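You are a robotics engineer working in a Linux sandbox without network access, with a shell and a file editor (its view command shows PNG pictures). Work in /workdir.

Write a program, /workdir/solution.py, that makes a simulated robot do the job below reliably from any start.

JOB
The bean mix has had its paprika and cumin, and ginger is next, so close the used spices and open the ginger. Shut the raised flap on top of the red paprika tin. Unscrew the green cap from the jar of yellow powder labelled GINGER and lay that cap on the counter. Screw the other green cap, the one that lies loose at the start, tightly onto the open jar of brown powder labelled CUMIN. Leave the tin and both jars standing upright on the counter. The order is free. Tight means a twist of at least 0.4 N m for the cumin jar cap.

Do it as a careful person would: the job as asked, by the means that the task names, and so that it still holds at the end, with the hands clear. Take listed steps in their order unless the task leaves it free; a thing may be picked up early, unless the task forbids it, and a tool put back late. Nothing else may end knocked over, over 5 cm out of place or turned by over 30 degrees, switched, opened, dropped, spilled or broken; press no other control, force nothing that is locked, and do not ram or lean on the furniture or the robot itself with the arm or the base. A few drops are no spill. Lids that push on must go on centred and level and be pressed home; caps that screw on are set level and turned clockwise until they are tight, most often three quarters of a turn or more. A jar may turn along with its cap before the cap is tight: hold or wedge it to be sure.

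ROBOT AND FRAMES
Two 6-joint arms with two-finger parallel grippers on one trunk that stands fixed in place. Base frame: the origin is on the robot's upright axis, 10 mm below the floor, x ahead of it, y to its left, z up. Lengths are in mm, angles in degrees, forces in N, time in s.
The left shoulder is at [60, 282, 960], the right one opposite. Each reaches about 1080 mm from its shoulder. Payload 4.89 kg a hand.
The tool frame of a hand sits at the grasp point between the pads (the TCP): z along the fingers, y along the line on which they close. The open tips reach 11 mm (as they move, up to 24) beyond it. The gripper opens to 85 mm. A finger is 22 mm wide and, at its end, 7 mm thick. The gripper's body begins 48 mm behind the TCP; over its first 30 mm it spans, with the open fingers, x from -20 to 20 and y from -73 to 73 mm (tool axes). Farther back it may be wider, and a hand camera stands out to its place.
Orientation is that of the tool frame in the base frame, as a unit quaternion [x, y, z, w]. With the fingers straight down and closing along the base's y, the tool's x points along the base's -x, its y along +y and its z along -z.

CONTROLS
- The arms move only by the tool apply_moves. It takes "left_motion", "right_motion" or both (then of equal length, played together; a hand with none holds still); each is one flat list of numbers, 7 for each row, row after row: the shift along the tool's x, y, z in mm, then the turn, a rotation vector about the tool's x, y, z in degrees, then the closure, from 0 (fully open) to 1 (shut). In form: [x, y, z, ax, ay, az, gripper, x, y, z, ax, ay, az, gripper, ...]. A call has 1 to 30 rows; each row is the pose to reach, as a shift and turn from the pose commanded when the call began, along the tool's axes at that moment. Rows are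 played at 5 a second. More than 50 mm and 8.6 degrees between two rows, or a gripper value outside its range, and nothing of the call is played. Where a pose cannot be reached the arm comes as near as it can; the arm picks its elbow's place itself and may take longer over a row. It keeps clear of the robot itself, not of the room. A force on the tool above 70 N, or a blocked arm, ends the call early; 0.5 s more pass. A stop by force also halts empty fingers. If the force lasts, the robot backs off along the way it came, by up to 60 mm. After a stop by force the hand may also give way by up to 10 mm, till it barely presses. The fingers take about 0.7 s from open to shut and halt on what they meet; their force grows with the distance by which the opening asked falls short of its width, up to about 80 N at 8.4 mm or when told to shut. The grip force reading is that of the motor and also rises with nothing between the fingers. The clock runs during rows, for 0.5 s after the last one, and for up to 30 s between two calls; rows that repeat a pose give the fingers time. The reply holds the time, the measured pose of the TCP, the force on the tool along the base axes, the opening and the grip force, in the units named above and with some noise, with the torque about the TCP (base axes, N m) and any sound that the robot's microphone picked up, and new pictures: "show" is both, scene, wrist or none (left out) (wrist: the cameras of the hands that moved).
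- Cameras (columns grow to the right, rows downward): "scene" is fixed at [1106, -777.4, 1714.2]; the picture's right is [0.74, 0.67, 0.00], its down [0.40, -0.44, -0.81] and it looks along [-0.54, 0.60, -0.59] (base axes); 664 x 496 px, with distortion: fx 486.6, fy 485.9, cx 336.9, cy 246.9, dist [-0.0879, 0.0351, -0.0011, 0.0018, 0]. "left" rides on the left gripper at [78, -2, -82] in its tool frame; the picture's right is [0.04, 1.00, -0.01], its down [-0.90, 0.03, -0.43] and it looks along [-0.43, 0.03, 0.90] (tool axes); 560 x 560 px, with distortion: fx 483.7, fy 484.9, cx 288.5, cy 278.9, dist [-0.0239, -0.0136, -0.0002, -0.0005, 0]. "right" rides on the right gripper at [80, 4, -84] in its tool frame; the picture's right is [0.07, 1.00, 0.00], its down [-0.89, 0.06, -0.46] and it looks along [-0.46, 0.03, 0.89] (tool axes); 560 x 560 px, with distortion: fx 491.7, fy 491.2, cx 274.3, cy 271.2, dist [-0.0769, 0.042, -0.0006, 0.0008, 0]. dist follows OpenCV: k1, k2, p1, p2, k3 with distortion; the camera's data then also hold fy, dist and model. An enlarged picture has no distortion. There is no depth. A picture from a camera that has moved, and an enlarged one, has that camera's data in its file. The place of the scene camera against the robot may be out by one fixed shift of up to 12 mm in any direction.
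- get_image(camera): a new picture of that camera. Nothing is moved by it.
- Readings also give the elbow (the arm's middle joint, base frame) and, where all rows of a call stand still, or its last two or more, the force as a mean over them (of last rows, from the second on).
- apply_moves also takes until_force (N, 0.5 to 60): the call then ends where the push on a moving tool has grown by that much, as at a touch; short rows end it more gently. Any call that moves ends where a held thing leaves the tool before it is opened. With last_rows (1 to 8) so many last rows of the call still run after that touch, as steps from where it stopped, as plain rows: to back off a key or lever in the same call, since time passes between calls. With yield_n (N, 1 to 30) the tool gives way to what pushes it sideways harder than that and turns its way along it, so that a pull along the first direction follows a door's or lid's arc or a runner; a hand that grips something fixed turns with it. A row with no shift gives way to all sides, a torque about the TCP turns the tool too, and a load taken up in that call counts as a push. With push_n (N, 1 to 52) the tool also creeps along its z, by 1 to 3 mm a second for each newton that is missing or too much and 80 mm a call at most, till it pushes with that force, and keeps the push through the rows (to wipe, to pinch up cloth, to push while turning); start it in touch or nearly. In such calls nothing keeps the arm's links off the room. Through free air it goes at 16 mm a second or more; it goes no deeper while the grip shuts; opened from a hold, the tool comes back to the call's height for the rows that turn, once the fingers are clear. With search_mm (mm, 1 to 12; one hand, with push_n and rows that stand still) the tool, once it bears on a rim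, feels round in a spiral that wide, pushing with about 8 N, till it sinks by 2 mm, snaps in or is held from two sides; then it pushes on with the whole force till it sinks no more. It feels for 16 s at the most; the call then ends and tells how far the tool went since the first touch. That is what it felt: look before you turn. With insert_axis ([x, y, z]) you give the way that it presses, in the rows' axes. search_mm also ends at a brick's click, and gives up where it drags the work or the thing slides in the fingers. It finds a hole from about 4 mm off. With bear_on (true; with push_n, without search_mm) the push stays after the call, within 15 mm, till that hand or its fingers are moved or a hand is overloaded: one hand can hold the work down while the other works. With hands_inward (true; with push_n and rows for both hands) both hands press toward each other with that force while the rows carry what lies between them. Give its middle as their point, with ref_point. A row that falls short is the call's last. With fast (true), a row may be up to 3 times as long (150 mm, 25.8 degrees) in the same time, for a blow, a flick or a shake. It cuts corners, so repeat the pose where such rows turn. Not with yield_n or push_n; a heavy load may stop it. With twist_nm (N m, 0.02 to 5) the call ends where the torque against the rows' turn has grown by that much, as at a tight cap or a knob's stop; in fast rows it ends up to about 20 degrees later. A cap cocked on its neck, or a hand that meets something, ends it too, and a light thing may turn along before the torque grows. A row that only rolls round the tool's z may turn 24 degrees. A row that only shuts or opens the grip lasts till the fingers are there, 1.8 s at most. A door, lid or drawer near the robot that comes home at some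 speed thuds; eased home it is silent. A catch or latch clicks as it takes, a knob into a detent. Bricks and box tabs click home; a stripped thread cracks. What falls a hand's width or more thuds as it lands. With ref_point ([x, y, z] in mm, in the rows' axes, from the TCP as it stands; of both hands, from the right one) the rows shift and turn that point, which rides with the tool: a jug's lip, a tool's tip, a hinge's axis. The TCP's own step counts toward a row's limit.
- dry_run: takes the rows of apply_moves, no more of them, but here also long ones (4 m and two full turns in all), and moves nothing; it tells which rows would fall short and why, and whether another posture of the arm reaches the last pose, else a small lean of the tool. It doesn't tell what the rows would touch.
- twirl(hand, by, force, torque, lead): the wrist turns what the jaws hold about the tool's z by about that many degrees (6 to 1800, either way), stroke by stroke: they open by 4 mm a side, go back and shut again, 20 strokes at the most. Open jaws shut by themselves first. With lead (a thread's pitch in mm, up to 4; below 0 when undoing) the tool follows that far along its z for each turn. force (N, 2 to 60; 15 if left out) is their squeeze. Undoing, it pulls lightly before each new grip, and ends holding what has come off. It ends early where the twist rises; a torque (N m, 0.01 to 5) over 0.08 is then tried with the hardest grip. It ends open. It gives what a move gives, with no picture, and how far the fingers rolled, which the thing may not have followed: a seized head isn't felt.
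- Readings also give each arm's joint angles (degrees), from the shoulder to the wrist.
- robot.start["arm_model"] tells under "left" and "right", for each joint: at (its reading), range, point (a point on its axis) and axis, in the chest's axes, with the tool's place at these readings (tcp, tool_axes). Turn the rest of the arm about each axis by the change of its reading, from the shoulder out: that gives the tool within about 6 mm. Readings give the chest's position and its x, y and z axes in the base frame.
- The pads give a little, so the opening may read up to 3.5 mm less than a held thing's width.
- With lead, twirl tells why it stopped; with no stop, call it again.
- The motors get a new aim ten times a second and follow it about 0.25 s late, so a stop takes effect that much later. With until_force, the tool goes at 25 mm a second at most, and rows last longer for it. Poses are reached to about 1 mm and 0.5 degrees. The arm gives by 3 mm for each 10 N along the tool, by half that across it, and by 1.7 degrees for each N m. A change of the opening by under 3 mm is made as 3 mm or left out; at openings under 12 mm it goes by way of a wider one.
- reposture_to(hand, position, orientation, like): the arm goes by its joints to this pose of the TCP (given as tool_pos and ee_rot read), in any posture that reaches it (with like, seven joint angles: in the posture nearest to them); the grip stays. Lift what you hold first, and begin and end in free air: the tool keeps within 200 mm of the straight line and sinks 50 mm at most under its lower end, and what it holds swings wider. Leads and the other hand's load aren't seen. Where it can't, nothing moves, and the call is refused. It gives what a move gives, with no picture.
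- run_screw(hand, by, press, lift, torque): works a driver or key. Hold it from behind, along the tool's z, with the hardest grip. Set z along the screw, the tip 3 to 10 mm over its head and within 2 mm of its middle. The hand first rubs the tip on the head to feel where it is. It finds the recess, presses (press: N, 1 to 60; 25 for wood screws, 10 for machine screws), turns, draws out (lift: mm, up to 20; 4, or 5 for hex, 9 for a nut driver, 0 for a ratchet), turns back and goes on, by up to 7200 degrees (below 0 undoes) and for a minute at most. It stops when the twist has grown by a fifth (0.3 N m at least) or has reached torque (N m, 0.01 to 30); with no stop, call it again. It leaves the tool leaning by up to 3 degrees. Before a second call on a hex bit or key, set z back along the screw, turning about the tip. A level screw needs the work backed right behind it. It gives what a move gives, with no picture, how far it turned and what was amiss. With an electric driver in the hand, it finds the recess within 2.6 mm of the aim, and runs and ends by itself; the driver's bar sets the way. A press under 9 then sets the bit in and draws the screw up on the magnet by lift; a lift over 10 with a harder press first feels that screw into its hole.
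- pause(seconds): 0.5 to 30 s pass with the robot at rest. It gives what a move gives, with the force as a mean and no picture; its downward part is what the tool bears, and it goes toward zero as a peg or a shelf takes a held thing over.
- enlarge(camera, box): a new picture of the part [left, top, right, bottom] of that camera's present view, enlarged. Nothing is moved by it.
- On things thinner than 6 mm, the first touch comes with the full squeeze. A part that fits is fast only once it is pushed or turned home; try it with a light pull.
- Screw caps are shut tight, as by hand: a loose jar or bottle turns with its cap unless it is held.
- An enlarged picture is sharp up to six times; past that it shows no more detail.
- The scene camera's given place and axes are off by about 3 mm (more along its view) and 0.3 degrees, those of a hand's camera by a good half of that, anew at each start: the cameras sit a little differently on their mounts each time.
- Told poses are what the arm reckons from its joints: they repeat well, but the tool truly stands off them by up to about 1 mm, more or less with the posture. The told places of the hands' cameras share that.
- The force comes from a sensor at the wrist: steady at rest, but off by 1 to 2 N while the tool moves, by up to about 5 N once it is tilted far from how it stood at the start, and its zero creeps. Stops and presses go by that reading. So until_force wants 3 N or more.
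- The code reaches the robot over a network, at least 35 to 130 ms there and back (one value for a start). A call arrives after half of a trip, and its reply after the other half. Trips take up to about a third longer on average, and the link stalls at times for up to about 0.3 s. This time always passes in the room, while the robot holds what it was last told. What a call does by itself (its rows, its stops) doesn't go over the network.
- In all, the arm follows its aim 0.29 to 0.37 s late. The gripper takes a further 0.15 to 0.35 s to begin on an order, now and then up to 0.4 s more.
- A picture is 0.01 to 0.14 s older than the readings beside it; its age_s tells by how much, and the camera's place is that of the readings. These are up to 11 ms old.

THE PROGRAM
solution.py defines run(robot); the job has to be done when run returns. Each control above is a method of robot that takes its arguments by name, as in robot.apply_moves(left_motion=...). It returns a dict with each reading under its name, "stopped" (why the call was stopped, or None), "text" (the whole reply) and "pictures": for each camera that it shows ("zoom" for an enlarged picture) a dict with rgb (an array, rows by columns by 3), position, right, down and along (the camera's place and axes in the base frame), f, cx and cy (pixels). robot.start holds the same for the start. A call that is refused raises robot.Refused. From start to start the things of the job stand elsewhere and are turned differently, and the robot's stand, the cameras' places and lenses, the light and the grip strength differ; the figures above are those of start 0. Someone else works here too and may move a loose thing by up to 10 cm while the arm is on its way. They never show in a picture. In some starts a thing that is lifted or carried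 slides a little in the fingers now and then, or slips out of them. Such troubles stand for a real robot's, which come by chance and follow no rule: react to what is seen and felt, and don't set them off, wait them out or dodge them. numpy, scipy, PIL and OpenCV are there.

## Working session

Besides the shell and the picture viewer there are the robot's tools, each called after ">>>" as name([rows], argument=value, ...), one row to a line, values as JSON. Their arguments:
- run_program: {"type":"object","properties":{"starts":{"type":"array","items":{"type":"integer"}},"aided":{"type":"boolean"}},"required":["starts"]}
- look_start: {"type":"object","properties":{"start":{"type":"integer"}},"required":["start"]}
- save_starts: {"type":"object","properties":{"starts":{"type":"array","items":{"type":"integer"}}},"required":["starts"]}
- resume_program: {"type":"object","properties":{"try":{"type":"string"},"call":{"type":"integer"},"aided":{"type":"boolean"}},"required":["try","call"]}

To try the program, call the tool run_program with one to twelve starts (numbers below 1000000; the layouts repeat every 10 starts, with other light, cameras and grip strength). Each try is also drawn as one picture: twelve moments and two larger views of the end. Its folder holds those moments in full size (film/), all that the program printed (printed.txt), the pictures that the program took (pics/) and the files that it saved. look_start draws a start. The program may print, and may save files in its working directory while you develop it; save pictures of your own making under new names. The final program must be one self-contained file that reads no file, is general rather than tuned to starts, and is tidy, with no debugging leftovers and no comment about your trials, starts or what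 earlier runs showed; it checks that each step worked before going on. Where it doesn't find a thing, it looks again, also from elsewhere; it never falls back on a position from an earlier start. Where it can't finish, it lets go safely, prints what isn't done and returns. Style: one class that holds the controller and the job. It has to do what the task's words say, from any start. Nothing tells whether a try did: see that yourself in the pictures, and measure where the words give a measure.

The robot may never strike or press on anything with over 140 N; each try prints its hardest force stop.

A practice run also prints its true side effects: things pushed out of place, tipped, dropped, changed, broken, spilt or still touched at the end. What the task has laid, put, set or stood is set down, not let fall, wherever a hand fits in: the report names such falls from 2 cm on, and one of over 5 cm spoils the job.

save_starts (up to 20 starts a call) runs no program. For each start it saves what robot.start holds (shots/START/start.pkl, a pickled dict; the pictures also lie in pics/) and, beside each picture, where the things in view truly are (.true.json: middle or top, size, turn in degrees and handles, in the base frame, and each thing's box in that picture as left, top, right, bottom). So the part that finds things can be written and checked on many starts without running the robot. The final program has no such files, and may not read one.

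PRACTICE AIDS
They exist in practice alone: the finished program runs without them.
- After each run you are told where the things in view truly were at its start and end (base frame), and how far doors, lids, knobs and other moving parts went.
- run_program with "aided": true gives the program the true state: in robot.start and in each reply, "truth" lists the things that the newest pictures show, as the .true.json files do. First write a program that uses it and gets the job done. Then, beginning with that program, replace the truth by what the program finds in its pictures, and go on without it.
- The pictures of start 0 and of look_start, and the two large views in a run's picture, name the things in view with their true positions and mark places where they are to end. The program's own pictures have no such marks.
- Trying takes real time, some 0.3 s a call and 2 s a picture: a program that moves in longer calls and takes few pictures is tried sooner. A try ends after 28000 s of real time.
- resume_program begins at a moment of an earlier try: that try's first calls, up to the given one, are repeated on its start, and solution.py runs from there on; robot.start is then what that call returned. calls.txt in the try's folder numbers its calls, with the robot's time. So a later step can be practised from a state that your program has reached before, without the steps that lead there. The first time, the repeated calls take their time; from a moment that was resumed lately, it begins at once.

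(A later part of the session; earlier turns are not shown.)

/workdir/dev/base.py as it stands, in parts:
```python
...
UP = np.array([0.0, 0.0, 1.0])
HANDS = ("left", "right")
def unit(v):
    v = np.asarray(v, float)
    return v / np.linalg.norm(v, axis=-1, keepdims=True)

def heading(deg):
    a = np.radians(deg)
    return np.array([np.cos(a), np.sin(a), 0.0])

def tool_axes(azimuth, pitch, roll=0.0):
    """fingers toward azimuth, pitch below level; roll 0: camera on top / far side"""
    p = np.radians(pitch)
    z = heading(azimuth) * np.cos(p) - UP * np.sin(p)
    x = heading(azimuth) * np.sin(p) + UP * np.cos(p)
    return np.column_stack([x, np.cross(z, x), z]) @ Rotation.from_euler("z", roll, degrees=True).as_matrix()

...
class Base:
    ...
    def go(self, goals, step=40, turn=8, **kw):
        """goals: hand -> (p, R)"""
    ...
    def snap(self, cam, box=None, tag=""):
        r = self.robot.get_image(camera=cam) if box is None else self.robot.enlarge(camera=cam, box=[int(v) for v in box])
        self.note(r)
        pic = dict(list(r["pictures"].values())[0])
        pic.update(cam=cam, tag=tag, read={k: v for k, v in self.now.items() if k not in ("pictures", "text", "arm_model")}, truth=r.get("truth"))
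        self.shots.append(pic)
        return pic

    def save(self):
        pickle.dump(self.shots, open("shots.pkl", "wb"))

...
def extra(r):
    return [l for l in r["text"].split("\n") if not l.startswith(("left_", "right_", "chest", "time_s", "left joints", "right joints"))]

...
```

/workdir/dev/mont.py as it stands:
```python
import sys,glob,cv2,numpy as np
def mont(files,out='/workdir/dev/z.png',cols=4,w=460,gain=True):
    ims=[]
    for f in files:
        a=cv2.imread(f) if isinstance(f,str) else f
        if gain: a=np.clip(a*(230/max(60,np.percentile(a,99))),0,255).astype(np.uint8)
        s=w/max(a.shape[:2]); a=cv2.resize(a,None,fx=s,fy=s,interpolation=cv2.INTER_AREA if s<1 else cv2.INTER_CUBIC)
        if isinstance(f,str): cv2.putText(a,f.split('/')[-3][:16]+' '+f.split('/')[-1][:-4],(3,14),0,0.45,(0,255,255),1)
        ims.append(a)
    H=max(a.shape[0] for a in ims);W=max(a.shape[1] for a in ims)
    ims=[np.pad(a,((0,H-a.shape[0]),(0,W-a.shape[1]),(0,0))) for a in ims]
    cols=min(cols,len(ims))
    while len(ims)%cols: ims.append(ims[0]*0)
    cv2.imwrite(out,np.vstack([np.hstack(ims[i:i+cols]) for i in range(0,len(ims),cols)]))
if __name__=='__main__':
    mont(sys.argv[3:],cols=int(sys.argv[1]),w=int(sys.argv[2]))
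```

View /workdir/dev/z.png

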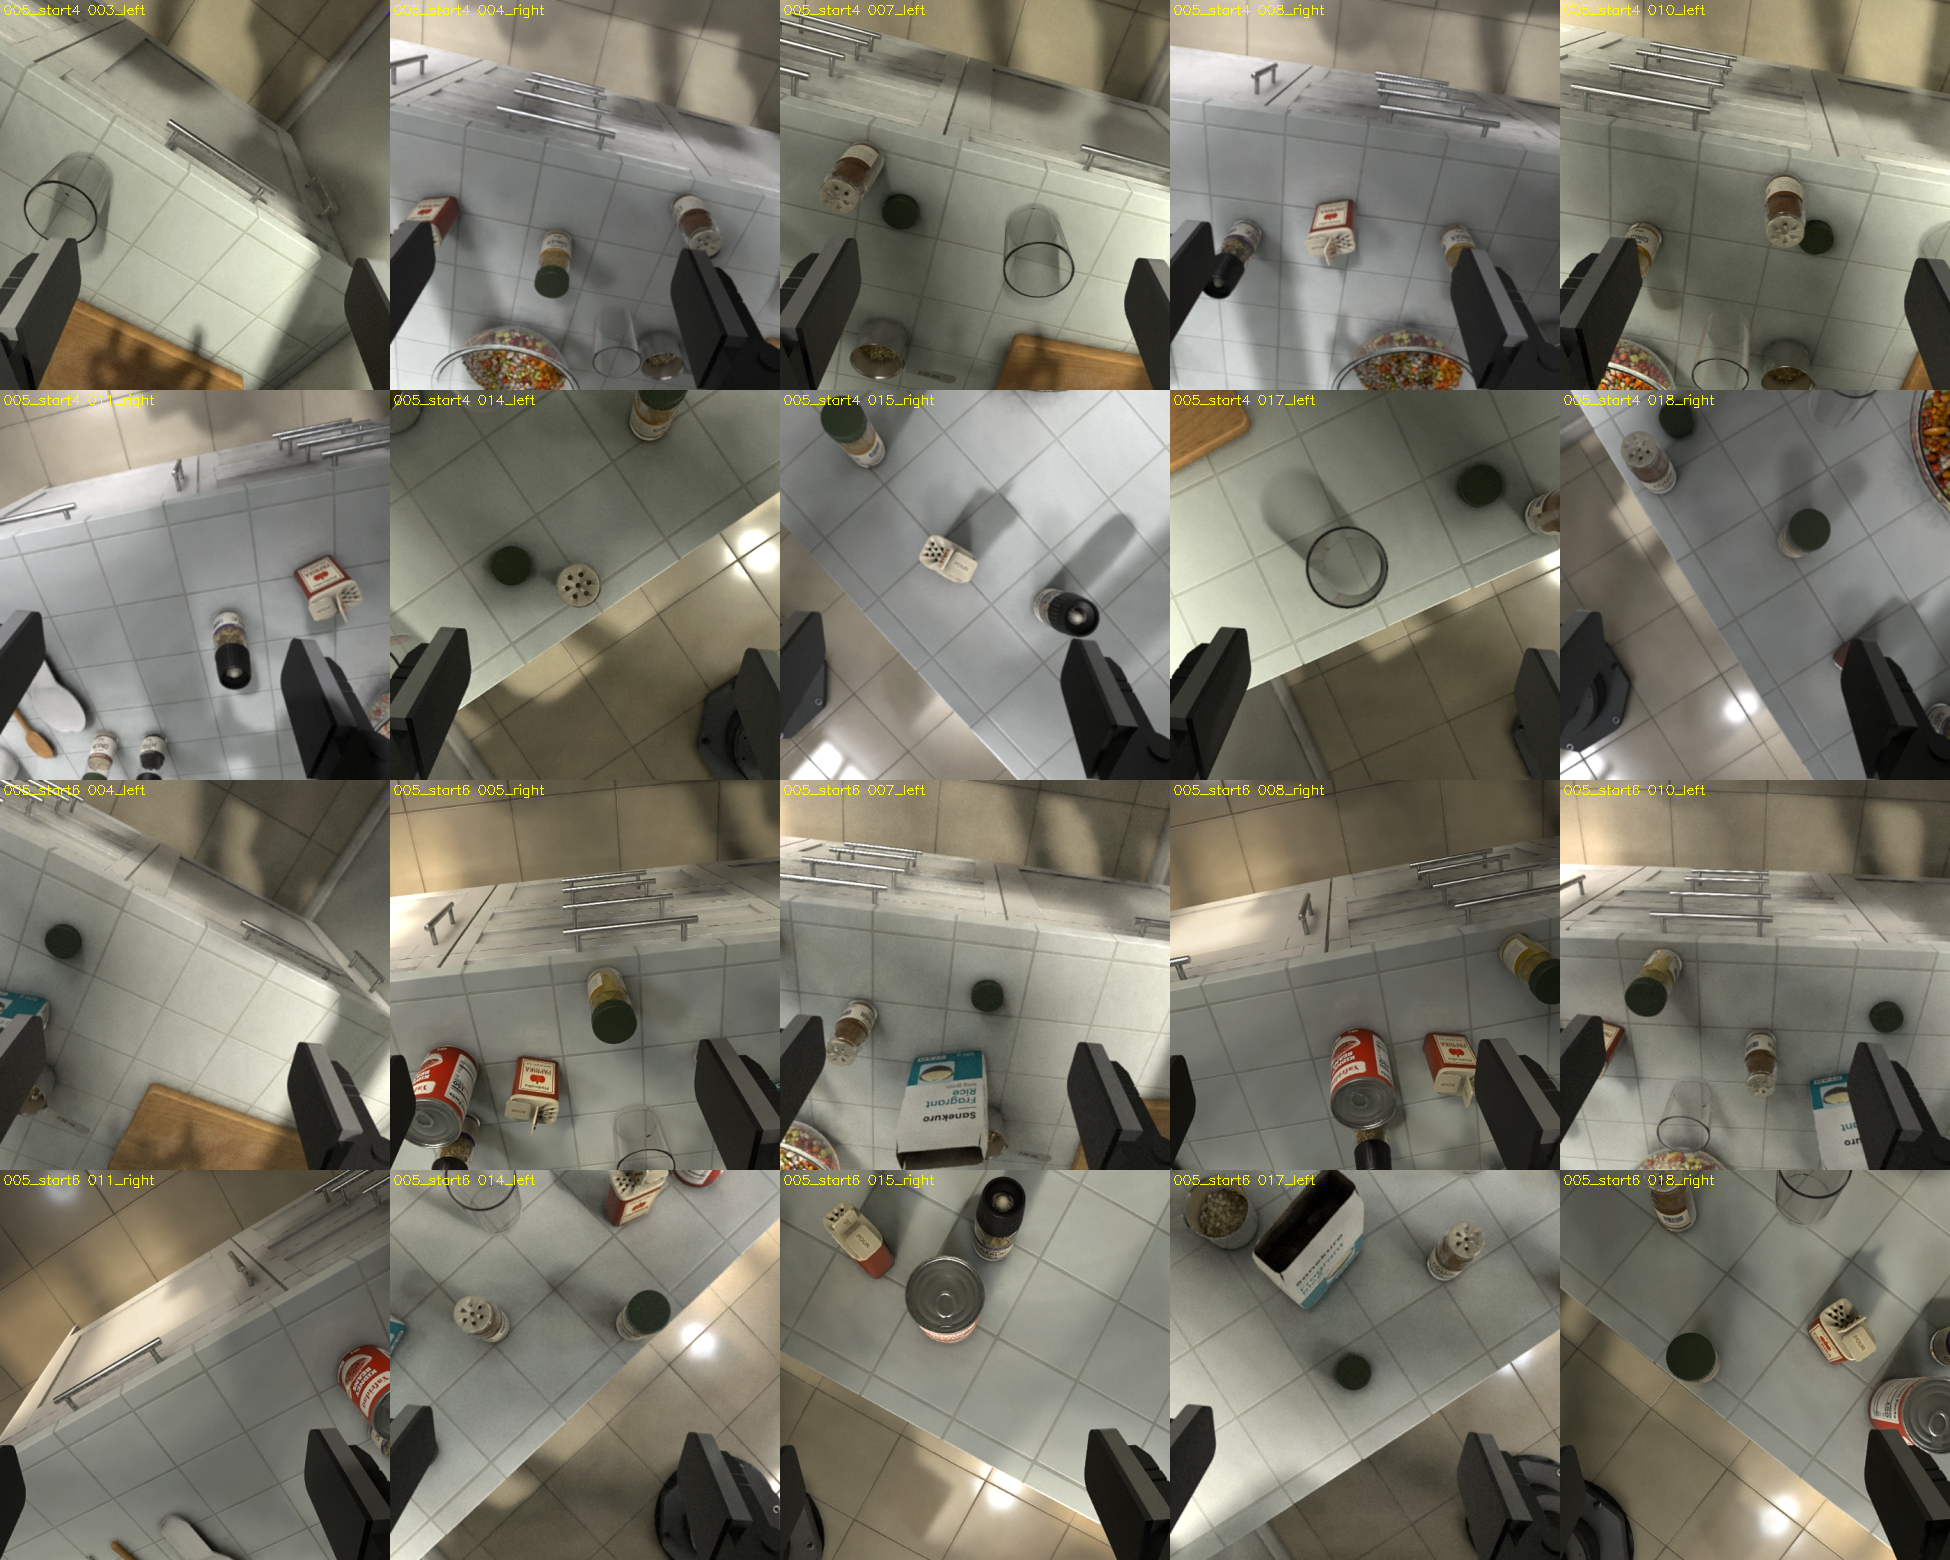

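```bash
cd /workdir; cat > dev/p1.py <<'EOF'
import sys,glob; sys.path.insert(0,'dev')
from base import *
from mont import mont
import itertools
def prep(s):
    K=np.array([[s['f'],0,s['cx']],[0,s['fy'],s['cy']],[0,0,1]])
    h,w=s['rgb'].shape[:2]
    mx,my=cv2.initUndistortRectifyMap(K,np.array(s['dist'],float),None,K,(w,h),cv2.CV_32FC1)
    rgb=cv2.remap(s['rgb'].astype(np.float32),mx,my,cv2.INTER_LINEAR,borderMode=cv2.BORDER_REPLICATE)
    R=np.array([s['right'],s['down'],s['along']]);P=K@np.c_[R,-R@s['position']]
    hd=s['cam'];p=np.array(s['read'][hd+'_tool_pos']);T=Rotation.from_quat(s['read'][hd+'_ee_rot']).as_matrix();wd=s['read'][hd+'_grip_width']
    ok=np.ones((h,w),np.uint8)
    for sg in (-1,1):
        c=np.array(list(itertools.product((-15,15),(sg*(wd/2-4),sg*(wd/2+19)),(-35,15))))@T.T+p
        q=c@P[:,:3].T+P[:,3];q=q[:,:2]/q[:,2:]
        cv2.fillConvexPoly(ok,cv2.convexHull(q.astype(np.int32)),0)
    return dict(rgb=rgb,P=P,ok=ok,eye=np.array(s['position']))
def load(d):
    return [prep(s) for s in pickle.load(open(d+'/shots.pkl','rb')) if s['tag']=='survey'],pickle.load(open(d+'/truth.pkl','rb'))
X0,Y0,C=600,-600,2.5
NX,NY=240,480
def warp(v,img,z,inter=cv2.INTER_LINEAR):
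    H=v['P']@np.array([[0,C,X0],[C,0,Y0],[0,0,z],[0,0,1.]])
    return cv2.warpPerspective(img,H,(NY,NX),flags=inter|cv2.WARP_INVERSE_MAP)
if __name__=='__main__':
  out=[]
  for d in sorted(glob.glob('runs/005_start*')):
    V,T=load(d);z0=T['cumin jar']['foot_top_z'][0]
    t=time.time()
    for v in V:
        L=np.log(v['rgb'].mean(2)+12)
        f=cv2.GaussianBlur(L,(0,0),1.4)-cv2.GaussianBlur(L,(0,0),4)
        v['f']=f/np.sqrt(cv2.GaussianBlur(f*f,(0,0),5)+0.015**2)*v['ok']
    hs=np.arange(-40,320,4.);S=[]
    for h in hs:
        s1=s2=n=0
        for v in V:
            f=warp(v,v['f'],z0+h);s1=s1+f;s2=s2+f*f;n=n+(f!=0).astype(np.float32)
        num=cv2.GaussianBlur(s1*s1-s2,(0,0),2);den=cv2.GaussianBlur((n-1).clip(0)*s2+0.08*n*(n-1)+1.5,(0,0),2)
        S.append(num/den)
    S=np.array(S);best=S.max(0);H=hs[S.argmax(0)]
    prof=(S.clip(0)**2).sum((1,2));k=prof.argmax();print(d,hs[k]+4*0.5*(prof[k-1]-prof[k+1])/(prof[k-1]+prof[k+1]-2*prof[k]),time.time()-t)
    im=cv2.applyColorMap(np.clip((H+40)*1.1,0,255).astype(np.uint8),cv2.COLORMAP_JET);im[np.abs(H)<6]=128;im[best<0.4]=0
    for k,x in T.items():
        if 'size' in x: cv2.circle(im,(int((x['centre'][1]-Y0)/C),int((x['centre'][0]-X0)/C)),2,(255,255,255),-1)
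    out.append(im[::-1,::-1])
  mont(out,cols=3,w=640,gain=False)
EOF
python3 dev/p1.py
```

```text
runs/005_start0 -1.168420433998108 0.6467349529266357
runs/005_start1 -0.47661951184272766 0.6249258518218994
runs/005_start2 -0.7109621167182922 0.6377270221710205
runs/005_start3 -7.478239059448242 0.631941556930542
runs/005_start4 3.9159262254834175 0.6123502254486084
runs/005_start5 -0.6645107269287109 0.590909481048584
runs/005_start6 2.4460294246673584 0.5731604099273682
runs/005_start7 -0.3039892315864563 0.614295244216919
runs/005_start8 1.975656509399414 0.6295082569122314
runs/005_start9 1.2059483528137207 0.6280429363250732
```

View /workdir/dev/z.png

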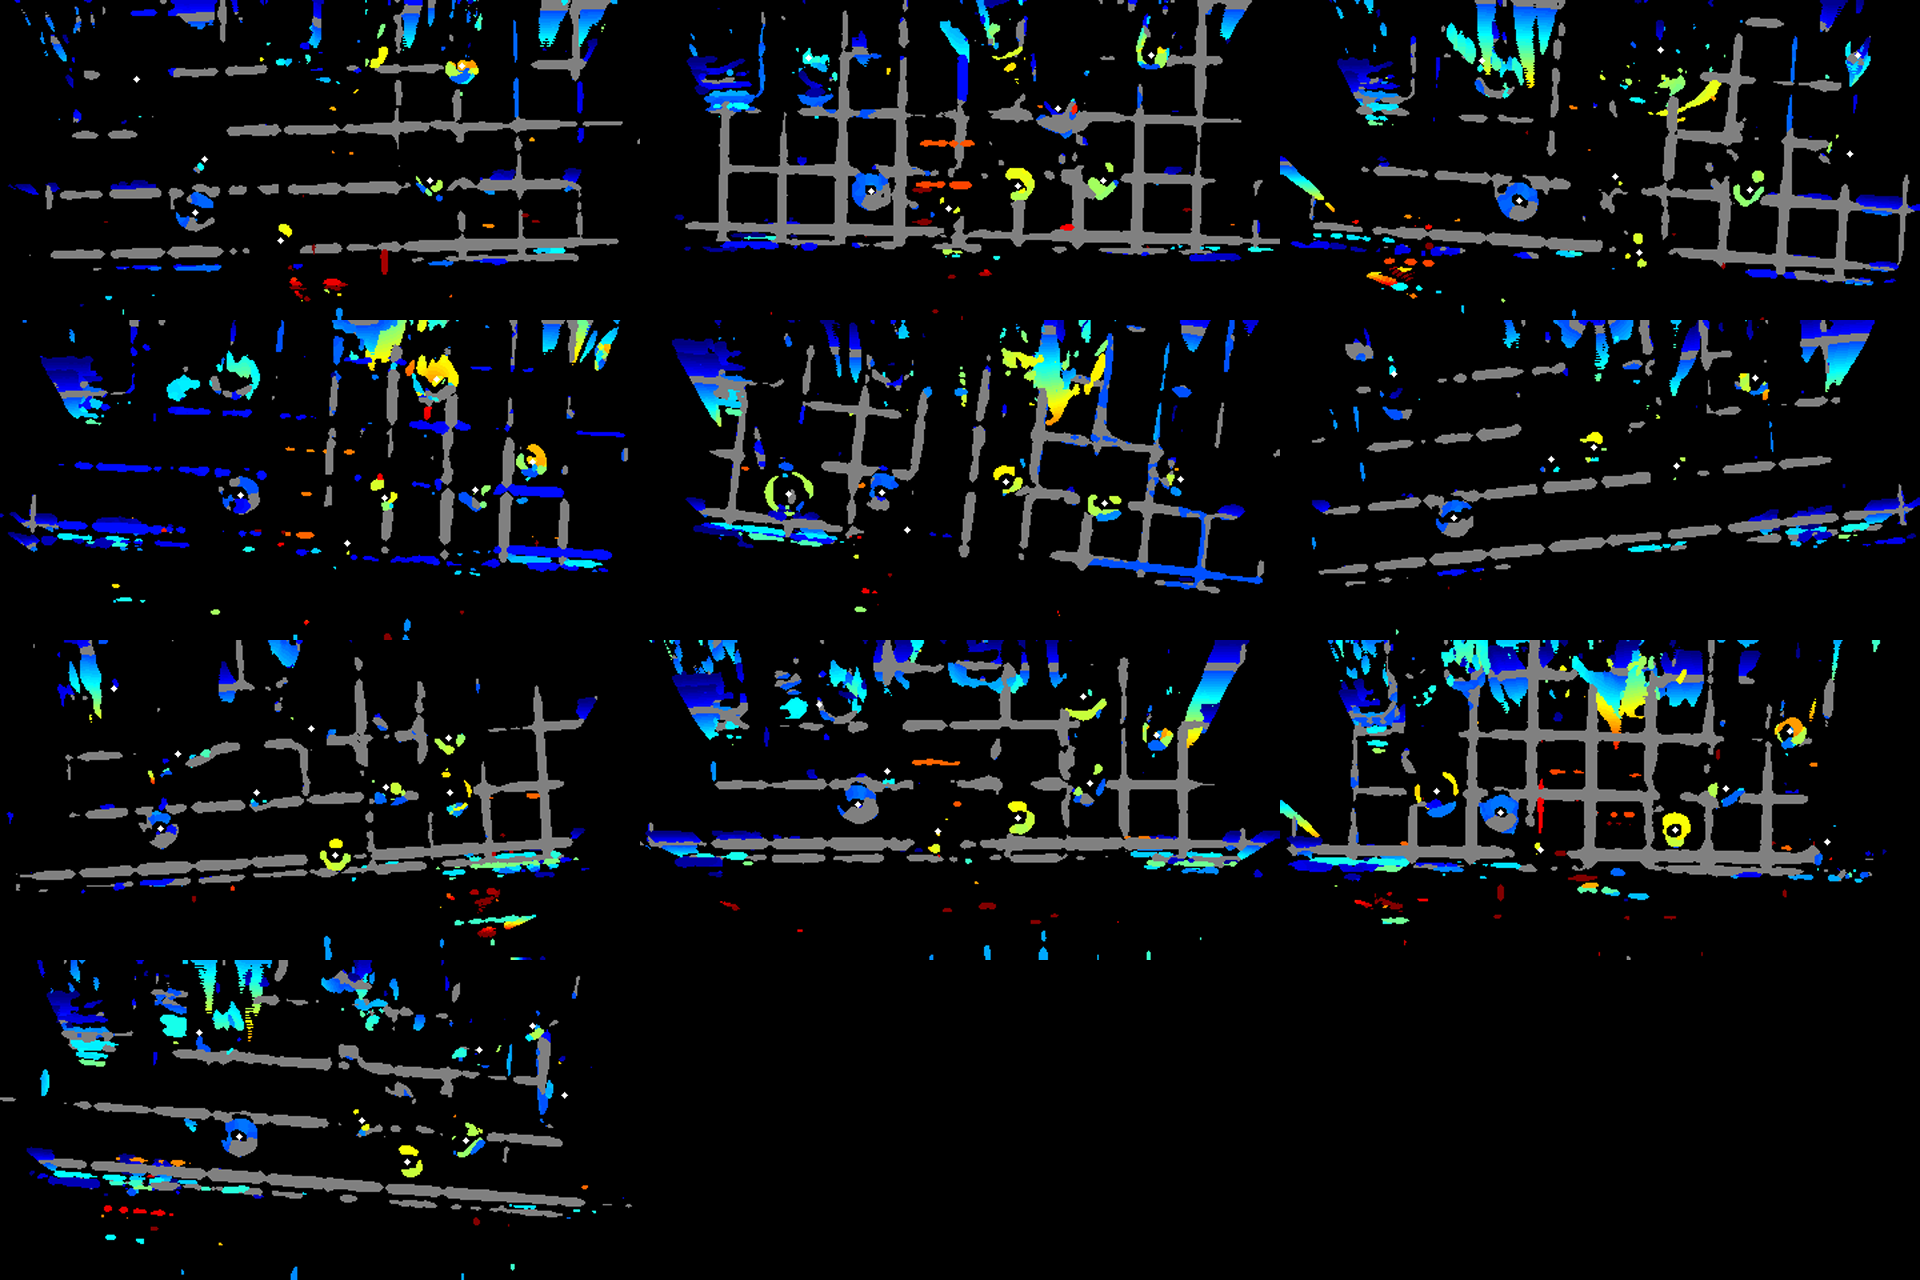

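```bash
cd /workdir; cat > dev/e5.py <<'EOF'

def run(robot):
    b = Base(robot)
    M = np.array([1, -1, 1.0])
    B = [([520, 380, 1380], -12, 73, 180), ([520, 110, 1380], -5, 73, 180)]
    F = [([690, 400, 1265], -10, 88, 180), ([680, 240, 1265], 0, 88, 180), ([660, 80, 1265], 0, 87, 180)]
    T = [([850, 370, 1265], -35, 62, 0), ([830, 230, 1265], -40, 60, 0), ([800, 90, 1265], -45, 59, 0)]
    for l, r in ((B[1], B[0]), (B[0], B[1]), (F[0], F[2]), (F[1], F[1]), (F[2], F[0]), (T[2], T[0]), (T[1], T[1]), (T[0], T[2])):
        res = b.go({"left": (np.array(l[0]), tool_axes(*l[1:])), "right": (r[0] * M, tool_axes(-r[1], r[2], r[3]))})
        if res["stopped"]: print(extra(res))
        for h in HANDS: b.snap(h, None, "survey")
    b.save()
EOF
cat dev/base.py dev/e5.py > solution.py; mkdir -p truth; for i in 0 1 2 3 4 5 6 7 8 9; do cp runs/005_start$i/truth.pkl truth/$i.pkl; done
```

```text
(no output)
```

>>> run_program(starts=[20,21,22,23,24,25,26,27,28,29])

```text
start 20: the program ran to its end; ended at 19 s after 24 calls; force stops 0; side effects: none; picture: runs/006_start20/film.png
truly, at the start (base frame, mm): paprika tin sift flap middle [861.0, -205.0, 1010.0], turned to 101.7 degrees (shut 0.0, open 105.0); ginger jar middle [749.0, 74.0, 960.0], turned -167.0 degrees; cumin jar middle [902.0, 216.0, 960.0], turned 154.0 degrees; ginger jar cap middle [749.0, 74.0, 1006.0], turned -167.0 degrees; cumin jar cap middle [802.0, 234.0, 917.0], turned -89.0 degrees
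truly, at the end (base frame, mm): paprika tin sift flap middle [861.0, -205.0, 1010.0], turned to 101.7 degrees (shut 0.0, open 105.0); ginger jar middle [749.0, 74.0, 960.0], turned -167.0 degrees; cumin jar middle [902.0, 216.0, 960.0], turned 154.0 degrees; paprika tin pour flap middle [848.0, -220.0, 996.0], turned to -0.0 degrees (shut 0.0, open 105.0); ginger jar cap middle [749.0, 74.0, 1006.0], turned -167.0 degrees; paprika tin middle [860.0, -206.0, 952.0], turned -130.0 degrees; cumin jar cap middle [802.0, 234.0, 917.0], turned -89.0 degrees; measuring cup middle [1052.0, 343.0, 935.0], turned 26.0 degrees
truly, parts that move: paprika tin sift flap turns from 0 (shut) to 105 (open) degrees: 101.7 at the start, 101.7 to 101.7 on the way, 101.7 at the end; paprika tin pour flap turns from 0 (shut) to 105 (open) degrees: -0 at the start, -0 to -0 on the way, -0 at the end; garlic grinder collar turns from 0 (shut) to 360 (open) degrees: -0 at the start, -0 to -0 on the way, -0 at the end

start 21: the program ran to its end; ended at 22 s after 24 calls; force stops 0; side effects: none; picture: runs/006_start21/film.png
truly, at the start (base frame, mm): paprika tin sift flap middle [857.0, -268.0, 996.0], turned to 91.6 degrees (shut 0.0, open 105.0); ginger jar middle [852.0, -110.0, 945.0], turned 2.0 degrees; cumin jar middle [809.0, 21.0, 945.0], turned -175.0 degrees; paprika tin pour flap middle [875.0, -281.0, 981.0], turned to -0.0 degrees (shut 0.0, open 105.0); paprika tin middle [860.0, -270.0, 937.0], turned -36.0 degrees; ginger jar cap middle [852.0, -110.0, 991.0], turned 2.0 degrees
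truly, at the end (base frame, mm): paprika tin sift flap middle [857.0, -268.0, 996.0], turned to 91.6 degrees (shut 0.0, open 105.0); ginger jar middle [852.0, -110.0, 945.0], turned 2.0 degrees; cumin jar middle [809.0, 21.0, 945.0], turned -175.0 degrees; lid middle [997.0, -183.0, 1176.0], turned -19.0 degrees; ginger jar cap middle [852.0, -110.0, 991.0], turned 2.0 degrees; olive oil bottle middle [997.0, -183.0, 1038.0], turned -19.0 degrees; paprika tin pour flap middle [875.0, -281.0, 981.0], turned to -0.0 degrees (shut 0.0, open 105.0); paprika tin middle [860.0, -270.0, 937.0], turned -36.0 degrees; cumin jar cap middle [842.0, 165.0, 902.0], turned -92.0 degrees; measuring cup middle [1089.0, 283.0, 920.0], turned 19.0 degrees
truly, parts that move: paprika tin sift flap turns from 0 (shut) to 105 (open) degrees: 91.6 at the start, 91.6 to 91.6 on the way, 91.6 at the end; paprika tin pour flap turns from 0 (shut) to 105 (open) degrees: -0 at the start, -0 to -0 on the way, -0 at the end; garlic grinder collar turns from 0 (shut) to 360 (open) degrees: -0 at the start, -0 to -0 on the way, -0 at the end

start 22: the program ran to its end; ended at 23 s after 24 calls; force stops 0; side effects: none; picture: runs/006_start22/film.png
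truly, at the start (base frame, mm): ginger jar middle [727.0, -75.0, 953.0], turned -94.0 degrees; cumin jar middle [869.0, -30.0, 953.0], turned 59.0 degrees; paprika tin pour flap middle [859.0, -294.0, 990.0], turned to -0.0 degrees (shut 0.0, open 105.0); paprika tin middle [844.0, -282.0, 945.0], turned -39.0 degrees; ginger jar cap middle [727.0, -75.0, 999.0], turned -94.0 degrees; tumbler middle [911.0, -468.0, 949.0], turned -68.0 degrees; cumin jar cap middle [823.0, 152.0, 911.0], turned -94.0 degrees
truly, at the end (base frame, mm): ginger jar middle [727.0, -75.0, 953.0], turned -94.0 degrees; cumin jar middle [869.0, -30.0, 953.0], turned 59.0 degrees; ginger jar cap middle [727.0, -75.0, 999.0], turned -94.0 degrees; paprika tin pour flap middle [859.0, -294.0, 990.0], turned to -0.0 degrees (shut 0.0, open 105.0); paprika tin middle [844.0, -282.0, 945.0], turned -39.0 degrees; cumin jar cap middle [823.0, 152.0, 911.0], turned -94.0 degrees; measuring cup middle [1085.0, 220.0, 929.0], turned 49.0 degrees; glass mixing bowl middle [1105.0, -113.0, 954.0], turned -35.0 degrees
truly, parts that move: paprika tin pour flap turns from 0 (shut) to 105 (open) degrees: -0 at the start, -0 to -0 on the way, -0 at the end; paprika tin sift flap turns from 0 (shut) to 105 (open) degrees: 83.8 at the start, 83.8 to 83.8 on the way, 83.8 at the end; garlic grinder collar turns from 0 (shut) to 360 (open) degrees: -0 at the start, -0 to -0 on the way, -0 at the end

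start 23: the program ran to its end; ended at 23 s after 24 calls; force stops 0; side effects: none; picture: runs/006_start23/film.png
truly, at the start (base frame, mm): paprika tin sift flap middle [881.0, -290.0, 996.0], turned to 98.6 degrees (shut 0.0, open 105.0); ginger jar middle [867.0, -121.0, 945.0], turned -48.0 degrees; cumin jar middle [781.0, -51.0, 945.0], turned 74.0 degrees; paprika tin pour flap middle [870.0, -306.0, 981.0], turned to -0.0 degrees (shut 0.0, open 105.0); ginger jar cap middle [867.0, -121.0, 991.0], turned -48.0 degrees; paprika tin middle [880.0, -291.0, 937.0], turned -124.0 degrees; garlic grinder collar middle [934.0, -398.0, 1000.0], turned to 0.0 degrees (shut 0.0, open 360.0); cumin jar cap middle [870.0, 149.0, 903.0], turned -93.0 degrees; garlic grinder middle [934.0, -398.0, 956.0], turned -157.0 degrees
truly, at the end (base frame, mm): paprika tin sift flap middle [881.0, -290.0, 996.0], turned to 98.6 degrees (shut 0.0, open 105.0); ginger jar middle [867.0, -121.0, 945.0], turned -48.0 degrees; cumin jar middle [781.0, -51.0, 945.0], turned 74.0 degrees; ginger jar cap middle [867.0, -121.0, 991.0], turned -48.0 degrees; paprika tin pour flap middle [870.0, -306.0, 981.0], turned to -0.0 degrees (shut 0.0, open 105.0); paprika tin middle [880.0, -291.0, 937.0], turned -124.0 degrees; cumin jar cap middle [870.0, 149.0, 903.0], turned -93.0 degrees; garlic grinder collar middle [934.0, -398.0, 1000.0], turned to 0.0 degrees (shut 0.0, open 360.0); can of kidney beans middle [1088.0, -218.0, 950.0], turned 77.0 degrees
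truly, parts that move: paprika tin sift flap turns from 0 (shut) to 105 (open) degrees: 98.6 at the start, 98.6 to 98.6 on the way, 98.6 at the end; paprika tin pour flap turns from 0 (shut) to 105 (open) degrees: -0 at the start, -0 to -0 on the way, -0 at the end; garlic grinder collar turns from 0 (shut) to 360 (open) degrees: 0 at the start, 0 to 0 on the way, 0 at the end; black pepper grinder collar turns from 0 (shut) to 360 (open) degrees: -0 at the start, -0 to -0 on the way, -0 at the end

start 24: the program ran to its end; ended at 23 s after 24 calls; force stops 0; side effects: none; picture: runs/006_start24/film.png
truly, at the start (base frame, mm): paprika tin sift flap middle [857.0, -271.0, 1010.0], turned to 102.5 degrees (shut 0.0, open 105.0); ginger jar middle [897.0, -87.0, 960.0], turned -91.0 degrees; cumin jar middle [807.0, 99.0, 960.0], turned 4.0 degrees
truly, at the end (base frame, mm): paprika tin sift flap middle [857.0, -271.0, 1010.0], turned to 102.5 degrees (shut 0.0, open 105.0); ginger jar middle [897.0, -87.0, 960.0], turned -91.0 degrees; cumin jar middle [807.0, 99.0, 960.0], turned 4.0 degrees; ginger jar cap middle [897.0, -87.0, 1006.0], turned -91.0 degrees; tumbler middle [874.0, 320.0, 955.0], turned 106.0 degrees; paprika tin pour flap middle [861.0, -290.0, 996.0], turned to -0.0 degrees (shut 0.0, open 105.0); paprika tin middle [857.0, -271.0, 952.0], turned -78.0 degrees; cumin jar cap middle [875.0, 147.0, 917.0], turned -97.0 degrees; garlic grinder collar middle [901.0, -415.0, 1015.0], turned to 0.0 degrees (shut 0.0, open 360.0); tumbler middle [1062.0, 30.0, 955.0], turned 44.0 degrees
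truly, parts that move: paprika tin sift flap turns from 0 (shut) to 105 (open) degrees: 102.5 at the start, 102.5 to 102.5 on the way, 102.5 at the end; paprika tin pour flap turns from 0 (shut) to 105 (open) degrees: -0 at the start, -0 to -0 on the way, -0 at the end; garlic grinder collar turns from 0 (shut) to 360 (open) degrees: 0 at the start, 0 to 0 on the way, 0 at the end

start 25: the program ran to its end; ended at 22 s after 24 calls; force stops 0; side effects: none; picture: runs/006_start25/film.png
truly, at the start (base frame, mm): paprika tin sift flap middle [920.0, -138.0, 1002.0], turned to 70.0 degrees (shut 0.0, open 105.0); ginger jar middle [960.0, 11.0, 951.0], turned 11.0 degrees; cumin jar middle [939.0, 92.0, 951.0], turned 49.0 degrees
truly, at the end (base frame, mm): paprika tin sift flap middle [920.0, -138.0, 1002.0], turned to 70.0 degrees (shut 0.0, open 105.0); ginger jar middle [960.0, 11.0, 951.0], turned 11.0 degrees; cumin jar middle [939.0, 92.0, 951.0], turned 49.0 degrees; paprika tin pour flap middle [939.0, -157.0, 988.0], turned to -0.0 degrees (shut 0.0, open 105.0); ginger jar cap middle [960.0, 11.0, 997.0], turned 11.0 degrees; paprika tin middle [926.0, -144.0, 944.0], turned -46.0 degrees; cumin jar cap middle [828.0, 273.0, 909.0], turned -84.0 degrees; measuring cup middle [1099.0, 387.0, 927.0], turned 24.0 degrees
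truly, parts that move: paprika tin sift flap turns from 0 (shut) to 105 (open) degrees: 70 at the start, 70 to 70 on the way, 70 at the end; paprika tin pour flap turns from 0 (shut) to 105 (open) degrees: -0 at the start, -0 to -0 on the way, -0 at the end; garlic grinder collar turns from 0 (shut) to 360 (open) degrees: 0 at the start, 0 to 0 on the way, 0 at the end

start 26: the program ran to its end; ended at 23 s after 24 calls; force stops 0; side effects: none; picture: runs/006_start26/film.png
truly, at the start (base frame, mm): paprika tin sift flap middle [924.0, -123.0, 994.0], turned to 96.3 degrees (shut 0.0, open 105.0); ginger jar middle [796.0, -29.0, 943.0], turned 79.0 degrees; cumin jar middle [914.0, 119.0, 943.0], turned -148.0 degrees; ginger jar cap middle [796.0, -29.0, 989.0], turned 79.0 degrees; paprika tin pour flap middle [919.0, -143.0, 979.0], turned to -0.0 degrees (shut 0.0, open 105.0); can of kidney beans middle [914.0, -244.0, 948.0], turned -54.0 degrees
truly, at the end (base frame, mm): paprika tin sift flap middle [924.0, -123.0, 994.0], turned to 96.3 degrees (shut 0.0, open 105.0); ginger jar middle [796.0, -29.0, 943.0], turned 79.0 degrees; cumin jar middle [914.0, 119.0, 943.0], turned -148.0 degrees; ginger jar cap middle [796.0, -29.0, 989.0], turned 79.0 degrees; paprika tin pour flap middle [919.0, -143.0, 979.0], turned to -0.0 degrees (shut 0.0, open 105.0); fragrant rice box middle [987.0, 267.0, 978.0], turned 110.0 degrees; paprika tin middle [923.0, -125.0, 935.0], turned -104.0 degrees; cumin jar cap middle [845.0, 298.0, 901.0], turned -86.0 degrees; can of kidney beans middle [914.0, -244.0, 948.0], turned -54.0 degrees; garlic grinder collar middle [1017.0, -242.0, 998.0], turned to -0.0 degrees (shut 0.0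, open 360.0); garlic grinder middle [1017.0, -242.0, 954.0], turned -63.0 degrees; tumbler middle [1033.0, 16.0, 939.0], turned 65.0 degrees; measuring cup middle [1109.0, 386.0, 919.0], turned 83.0 degrees
truly, parts that move: paprika tin sift flap turns from 0 (shut) to 105 (open) degrees: 96.3 at the start, 96.3 to 96.3 on the way, 96.3 at the end; paprika tin pour flap turns from 0 (shut) to 105 (open) degrees: -0 at the start, -0 to -0 on the way, -0 at the end; garlic grinder collar turns from 0 (shut) to 360 (open) degrees: -0 at the start, -0 to -0 on the way, -0 at the end

start 27: the program ran to its end; ended at 23 s after 24 calls; force stops 0; side effects: none; picture: runs/006_start27/film.png
truly, at the start (base frame, mm): paprika tin sift flap middle [926.0, -239.0, 998.0], turned to 78.2 degrees (shut 0.0, open 105.0); ginger jar middle [865.0, -110.0, 948.0], turned 31.0 degrees; cumin jar middle [954.0, 136.0, 948.0], turned -7.0 degrees; ginger jar cap middle [865.0, -110.0, 994.0], turned 31.0 degrees
truly, at the end (base frame, mm): paprika tin sift flap middle [926.0, -239.0, 998.0], turned to 78.2 degrees (shut 0.0, open 105.0); ginger jar middle [865.0, -110.0, 948.0], turned 31.0 degrees; cumin jar middle [954.0, 136.0, 948.0], turned -7.0 degrees; ginger jar cap middle [865.0, -110.0, 994.0], turned 31.0 degrees; can of kidney beans middle [842.0, 41.0, 952.0], turned 50.0 degrees; paprika tin pour flap middle [946.0, -255.0, 984.0], turned to -0.0 degrees (shut 0.0, open 105.0); paprika tin middle [931.0, -244.0, 940.0], turned -37.0 degrees; cumin jar cap middle [892.0, 192.0, 905.0], turned -90.0 degrees; measuring cup middle [1078.0, 263.0, 923.0], turned 105.0 degrees
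truly, parts that move: paprika tin sift flap turns from 0 (shut) to 105 (open) degrees: 78.2 at the start, 78.2 to 78.2 on the way, 78.2 at the end; paprika tin pour flap turns from 0 (shut) to 105 (open) degrees: -0 at the start, -0 to -0 on the way, -0 at the end; garlic grinder collar turns from 0 (shut) to 360 (open) degrees: -0 at the start, -0 to -0 on the way, -0 at the end

start 28: the program ran to its end; ended at 23 s after 24 calls; force stops 0; side effects: none; picture: runs/006_start28/film.png
truly, at the start (base frame, mm): paprika tin sift flap middle [919.0, -234.0, 998.0], turned to 99.4 degrees (shut 0.0, open 105.0); ginger jar middle [843.0, -142.0, 947.0], turned -40.0 degrees; cumin jar middle [805.0, 111.0, 947.0], turned -154.0 degrees; lid middle [821.0, -427.0, 1178.0], turned -80.0 degrees; olive oil bottle middle [821.0, -427.0, 1040.0], turned -80.0 degrees; ginger jar cap middle [843.0, -142.0, 993.0], turned -40.0 degrees; paprika tin pour flap middle [928.0, -253.0, 983.0], turned to -0.0 degrees (shut 0.0, open 105.0); paprika tin middle [920.0, -236.0, 939.0], turned -64.0 degrees
truly, at the end (base frame, mm): paprika tin sift flap middle [919.0, -234.0, 998.0], turned to 99.4 degrees (shut 0.0, open 105.0); ginger jar middle [843.0, -142.0, 947.0], turned -40.0 degrees; cumin jar middle [805.0, 111.0, 947.0], turned -154.0 degrees; ginger jar cap middle [843.0, -142.0, 993.0], turned -40.0 degrees; can of kidney beans middle [915.0, 306.0, 951.0], turned 58.0 degrees; lid middle [821.0, -427.0, 1178.0], turned -80.0 degrees; paprika tin pour flap middle [928.0, -253.0, 983.0], turned to -0.0 degrees (shut 0.0, open 105.0); paprika tin middle [920.0, -236.0, 939.0], turned -64.0 degrees; cumin jar cap middle [876.0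, 185.0, 904.0], turned -91.0 degrees; olive oil bottle middle [821.0, -427.0, 1040.0], turned -80.0 degrees; garlic grinder collar middle [1029.0, -356.0, 1002.0], turned to -0.0 degrees (shut 0.0, open 360.0)
truly, parts that move: paprika tin sift flap turns from 0 (shut) to 105 (open) degrees: 99.4 at the start, 99.4 to 99.4 on the way, 99.4 at the end; paprika tin pour flap turns from 0 (shut) to 105 (open) degrees: -0 at the start, -0 to -0 on the way, -0 at the end; garlic grinder collar turns from 0 (shut) to 360 (open) degrees: -0 at the start, -0 to -0 on the way, -0 at the end

start 29: the program ran to its end; ended at 19 s after 24 calls; force stops 0; side effects: none; picture: runs/006_start29/film.png
truly, at the start (base frame, mm): paprika tin sift flap middle [857.0, -269.0, 1002.0], turned to 72.3 degrees (shut 0.0, open 105.0); ginger jar middle [821.0, -165.0, 952.0], turned 125.0 degrees; cumin jar middle [899.0, -78.0, 952.0], turned 37.0 degrees; ginger jar cap middle [821.0, -165.0, 998.0], turned 125.0 degrees; paprika tin pour flap middle [875.0, -289.0, 988.0], turned to -0.0 degrees (shut 0.0, open 105.0); paprika tin middle [862.0, -275.0, 944.0], turned -48.0 degrees
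truly, at the end (base frame, mm): paprika tin sift flap middle [857.0, -269.0, 1002.0], turned to 72.3 degrees (shut 0.0, open 105.0); ginger jar middle [821.0, -165.0, 952.0], turned 125.0 degrees; cumin jar middle [899.0, -78.0, 952.0], turned 37.0 degrees; ginger jar cap middle [821.0, -165.0, 998.0], turned 125.0 degrees; paprika tin pour flap middle [875.0, -289.0, 988.0], turned to -0.0 degrees (shut 0.0, open 105.0); paprika tin middle [862.0, -275.0, 944.0], turned -48.0 degrees; cumin jar cap middle [869.0, 151.0, 909.0], turned -94.0 degrees; dish soap middle [1030.0, -298.0, 1014.0], turned -119.0 degrees; measuring cup middle [1064.0, 226.0, 927.0], turned 78.0 degrees
truly, parts that move: paprika tin sift flap turns from 0 (shut) to 105 (open) degrees: 72.3 at the start, 72.3 to 72.3 on the way, 72.3 at the end; paprika tin pour flap turns from 0 (shut) to 105 (open) degrees: -0 at the start, -0 to -0 on the way, -0 at the end; garlic grinder collar turns from 0 (shut) to 360 (open) degrees: -0 at the start, -0 to -0 on the way, -0 at the end
```

```bash
cd /workdir
cat > dev/p2.py <<'EOF'
import sys,glob; sys.path.insert(0,'dev')
from p1 import *
from scipy.optimize import least_squares
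np.set_printoptions(precision=2,suppress=True,linewidth=200)
def floor_xy(v,z):
    h,w=v['ok'].shape
    H=np.linalg.inv(v['P']@np.array([[1,0,0],[0,1,0],[0,0,z],[0,0,1.]]))
    u,r=np.meshgrid(np.arange(w),np.arange(h));q=np.stack([u,r,np.ones_like(u)],-1)@H.T
    return q[...,:2]/q[...,2:]
def tone(v,z):
    xy=floor_xy(v,z);on=(xy[...,0]>790)&(xy[...,0]<1080)&(np.abs(xy[...,1])<600)&(v['ok']>0)
    rgb=cv2.GaussianBlur(v['rgb'],(0,0),1.0)
    c=rgb[on];g=c.mean(1,keepdims=True);white=np.median(c/(g+1e-3),0)*np.median(g)
    L=np.log(rgb/white+0.06).astype(np.float32)
    v['t']=np.dstack([L.mean(2),L[...,0]-L[...,1],L[...,1]-L[...,2]]);v['n']=(rgb/white).astype(np.float32)
def samp(v,P,img):
    q=P@v['P'][:,:3].T+v['P'][:,3];q=(q[:,:2]/q[:,2:]).round().astype(int)
    k=(q>=0).all(1)&(q<560).all(1);q=q[k];k=v['ok'][q[:,1],q[:,0]]>0;q=q[k]
    return img[q[:,1],q[:,0]]
if __name__=='__main__':
  out=[]
  for d in sorted(glob.glob('runs/00[56]_start*')):
    V=[prep(s) for s in pickle.load(open(d+'/shots.pkl','rb'))];T=pickle.load(open(f'truth/{d[-1]}.pkl','rb'));z0=T['cumin jar']['foot_top_z'][0]
    for v in V: tone(v,z0)
    top=[v for v in V if v['eye'][0]>760]
    o=sum(warp(v,v['t']*v['ok'][...,None],z0) for v in top)/(sum(warp(v,v['ok'].astype(np.float32),z0) for v in top)[...,None]+1e-3)
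    out.append(np.clip(128+o[::-1,::-1][...,[0,2,1]]*[100,600,600],0,255).astype(np.uint8))
    a=np.linspace(0,6.28,30);ring=np.c_[np.cos(a),np.sin(a),0*a]
    row=[]
    for name,h,r in (('cumin jar cap',15.5,12),('ginger jar',104,12),('cumin jar',101,17),('cumin jar',56,0),('ginger jar',66,0),('paprika tin',78,-1)):
        c=np.array([*T[name]['centre'][:2],z0+h]);S=[]
        for v in V:
            if r>0:P=c+r*ring
            else:
                e=v['eye']-c
                if np.hypot(*e[:2])<0.4*e[2]: continue
                e[2]=0;P=c+unit(e)*22+np.linspace(-3,3,5)[:,None]*UP
                if r<0:
                    y=T[name]['yaw'];P=c+heading(y-90)*18.5+np.linspace(-20,20,5)[:,None]*heading(y)-3*UP
                    if unit(e)@heading(y-90)<0.6: continue
            s=samp(v,P,v['t'])
            if len(s):S.append(np.median(s,0))
        row.append(np.median(S,0))
    print(d[-2:],*row)
  mont(out,cols=4,w=480,gain=False)
EOF
python3 dev/p2.py
```

```text
t0 [-1.06 -0.15  0.33] [-1.02 -0.14  0.29] [-0.06  0.04  0.11] [-0.84  0.31  0.41] [-0.34  0.15  0.5 ] [-0.6   0.45  0.27]
t1 [-1.27 -0.17  0.36] [-1.07 -0.14  0.33] [0.1  0.04 0.08] [-0.92  0.31  0.51] [-0.46  0.16  0.42] [-0.69  0.52  0.34]
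t2 [-1.11 -0.13  0.31] [-1.06 -0.12  0.28] [0.09 0.04 0.11] [-1.08  0.27  0.45] [-0.46  0.12  0.35] [-0.59  0.48  0.21]
t3 [-1.35 -0.15  0.34] [-1.04 -0.15  0.28] [-0.04  0.04  0.09] [-0.83  0.24  0.35] [-0.41  0.14  0.45] [-0.2   0.25  0.16]
t4 [-1.18 -0.12  0.33] [-0.96 -0.11  0.25] [0.07 0.06 0.08] [-0.77  0.26  0.27] [-0.42  0.18  0.3 ] [-0.26  0.35  0.16]
t5 [-1.14 -0.18  0.28] [-0.86 -0.15  0.26] [0.19 0.05 0.1 ] [-0.77  0.25  0.44] [-0.18  0.14  0.45] [-0.09  0.21  0.1 ]
t6 [-1.21 -0.12  0.27] [-1.16 -0.14  0.31] [0.01 0.04 0.08] [-0.77  0.23  0.34] [-0.4   0.16  0.52] [-0.12  0.39  0.28]
t7 [-1.39 -0.17  0.36] [-0.91 -0.14  0.33] [-0.1   0.05  0.1 ] [-1.    0.27  0.4 ] [-0.52  0.16  0.4 ] nan
t8 [-1.17 -0.16  0.31] [-0.99 -0.17  0.32] [-0.08  0.05  0.1 ] [-0.78  0.26  0.3 ] [-0.42  0.17  0.53] [-0.65  0.69  0.35]
t9 [-1.24 -0.13  0.32] [-0.77 -0.14  0.32] [0.29 0.06 0.11] [-0.92  0.29  0.5 ] [-0.53  0.19  0.56] [-0.49  0.62  0.24]
20 [-1.13 -0.15  0.3 ] [-1.14 -0.14  0.27] [-0.1   0.03  0.1 ] [-1.06  0.28  0.52] [-0.57  0.13  0.48] [-0.81  0.63  0.36]
21 [-1.31 -0.11  0.28] [-0.94 -0.18  0.23] [-0.08  0.06  0.09] [-1.12  0.26  0.36] [-0.53  0.13  0.47] [-0.05  0.24  0.17]
22 [-0.99 -0.15  0.25] [-0.98 -0.15  0.23] [0.1  0.04 0.1 ] [-0.97  0.2   0.31] [-0.45  0.13  0.45] [-0.53  0.5   0.31]
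23 [-1.26 -0.15  0.36] [-1.03 -0.16  0.35] [-0.06  0.04  0.1 ] [-0.83  0.26  0.48] [-0.45  0.15  0.52] [-0.54  0.58  0.27]
24 [-1.24 -0.1   0.25] [-1.09 -0.16  0.32] [-0.01  0.05  0.08] [-0.83  0.28  0.33] [-0.39  0.16  0.39] [-0.57  0.58  0.36]
25 [-0.97 -0.12  0.24] [-0.84 -0.13  0.26] [0.13 0.04 0.09] [-0.69  0.22  0.29] [-0.25  0.15  0.45] [-0.41  0.37  0.21]
26 [-1.15 -0.13  0.36] [-1.07 -0.09  0.34] [0.03 0.06 0.1 ] [-0.83  0.34  0.42] [-0.38  0.19  0.42] [-0.47  0.48  0.18]
27 [-1.21 -0.11  0.3 ] [-1.1  -0.13  0.27] [-0.08  0.05  0.08] [-1.04  0.35  0.34] [-0.35  0.19  0.37] [-0.38  0.35  0.18]
28 [-1.21 -0.11  0.3 ] [-0.98 -0.15  0.28] [-0.02  0.04  0.08] [-0.9   0.26  0.31] [-0.46  0.17  0.56] [-0.33  0.37  0.24]
29 [-1.16 -0.12  0.3 ] [-0.92 -0.11  0.28] [0.07 0.05 0.07] [-0.86  0.31  0.35] [-0.42  0.18  0.42] [-0.32  0.51  0.13]
numpy/_core/fromnumeric.py:3860: RuntimeWarning: Mean of empty slice.
  return _methods._mean(a, axis=axis, dtype=dtype,
numpy/_core/_methods.py:144: RuntimeWarning: invalid value encountered in scalar divide
  ret = ret.dtype.type(ret / rcount)
```

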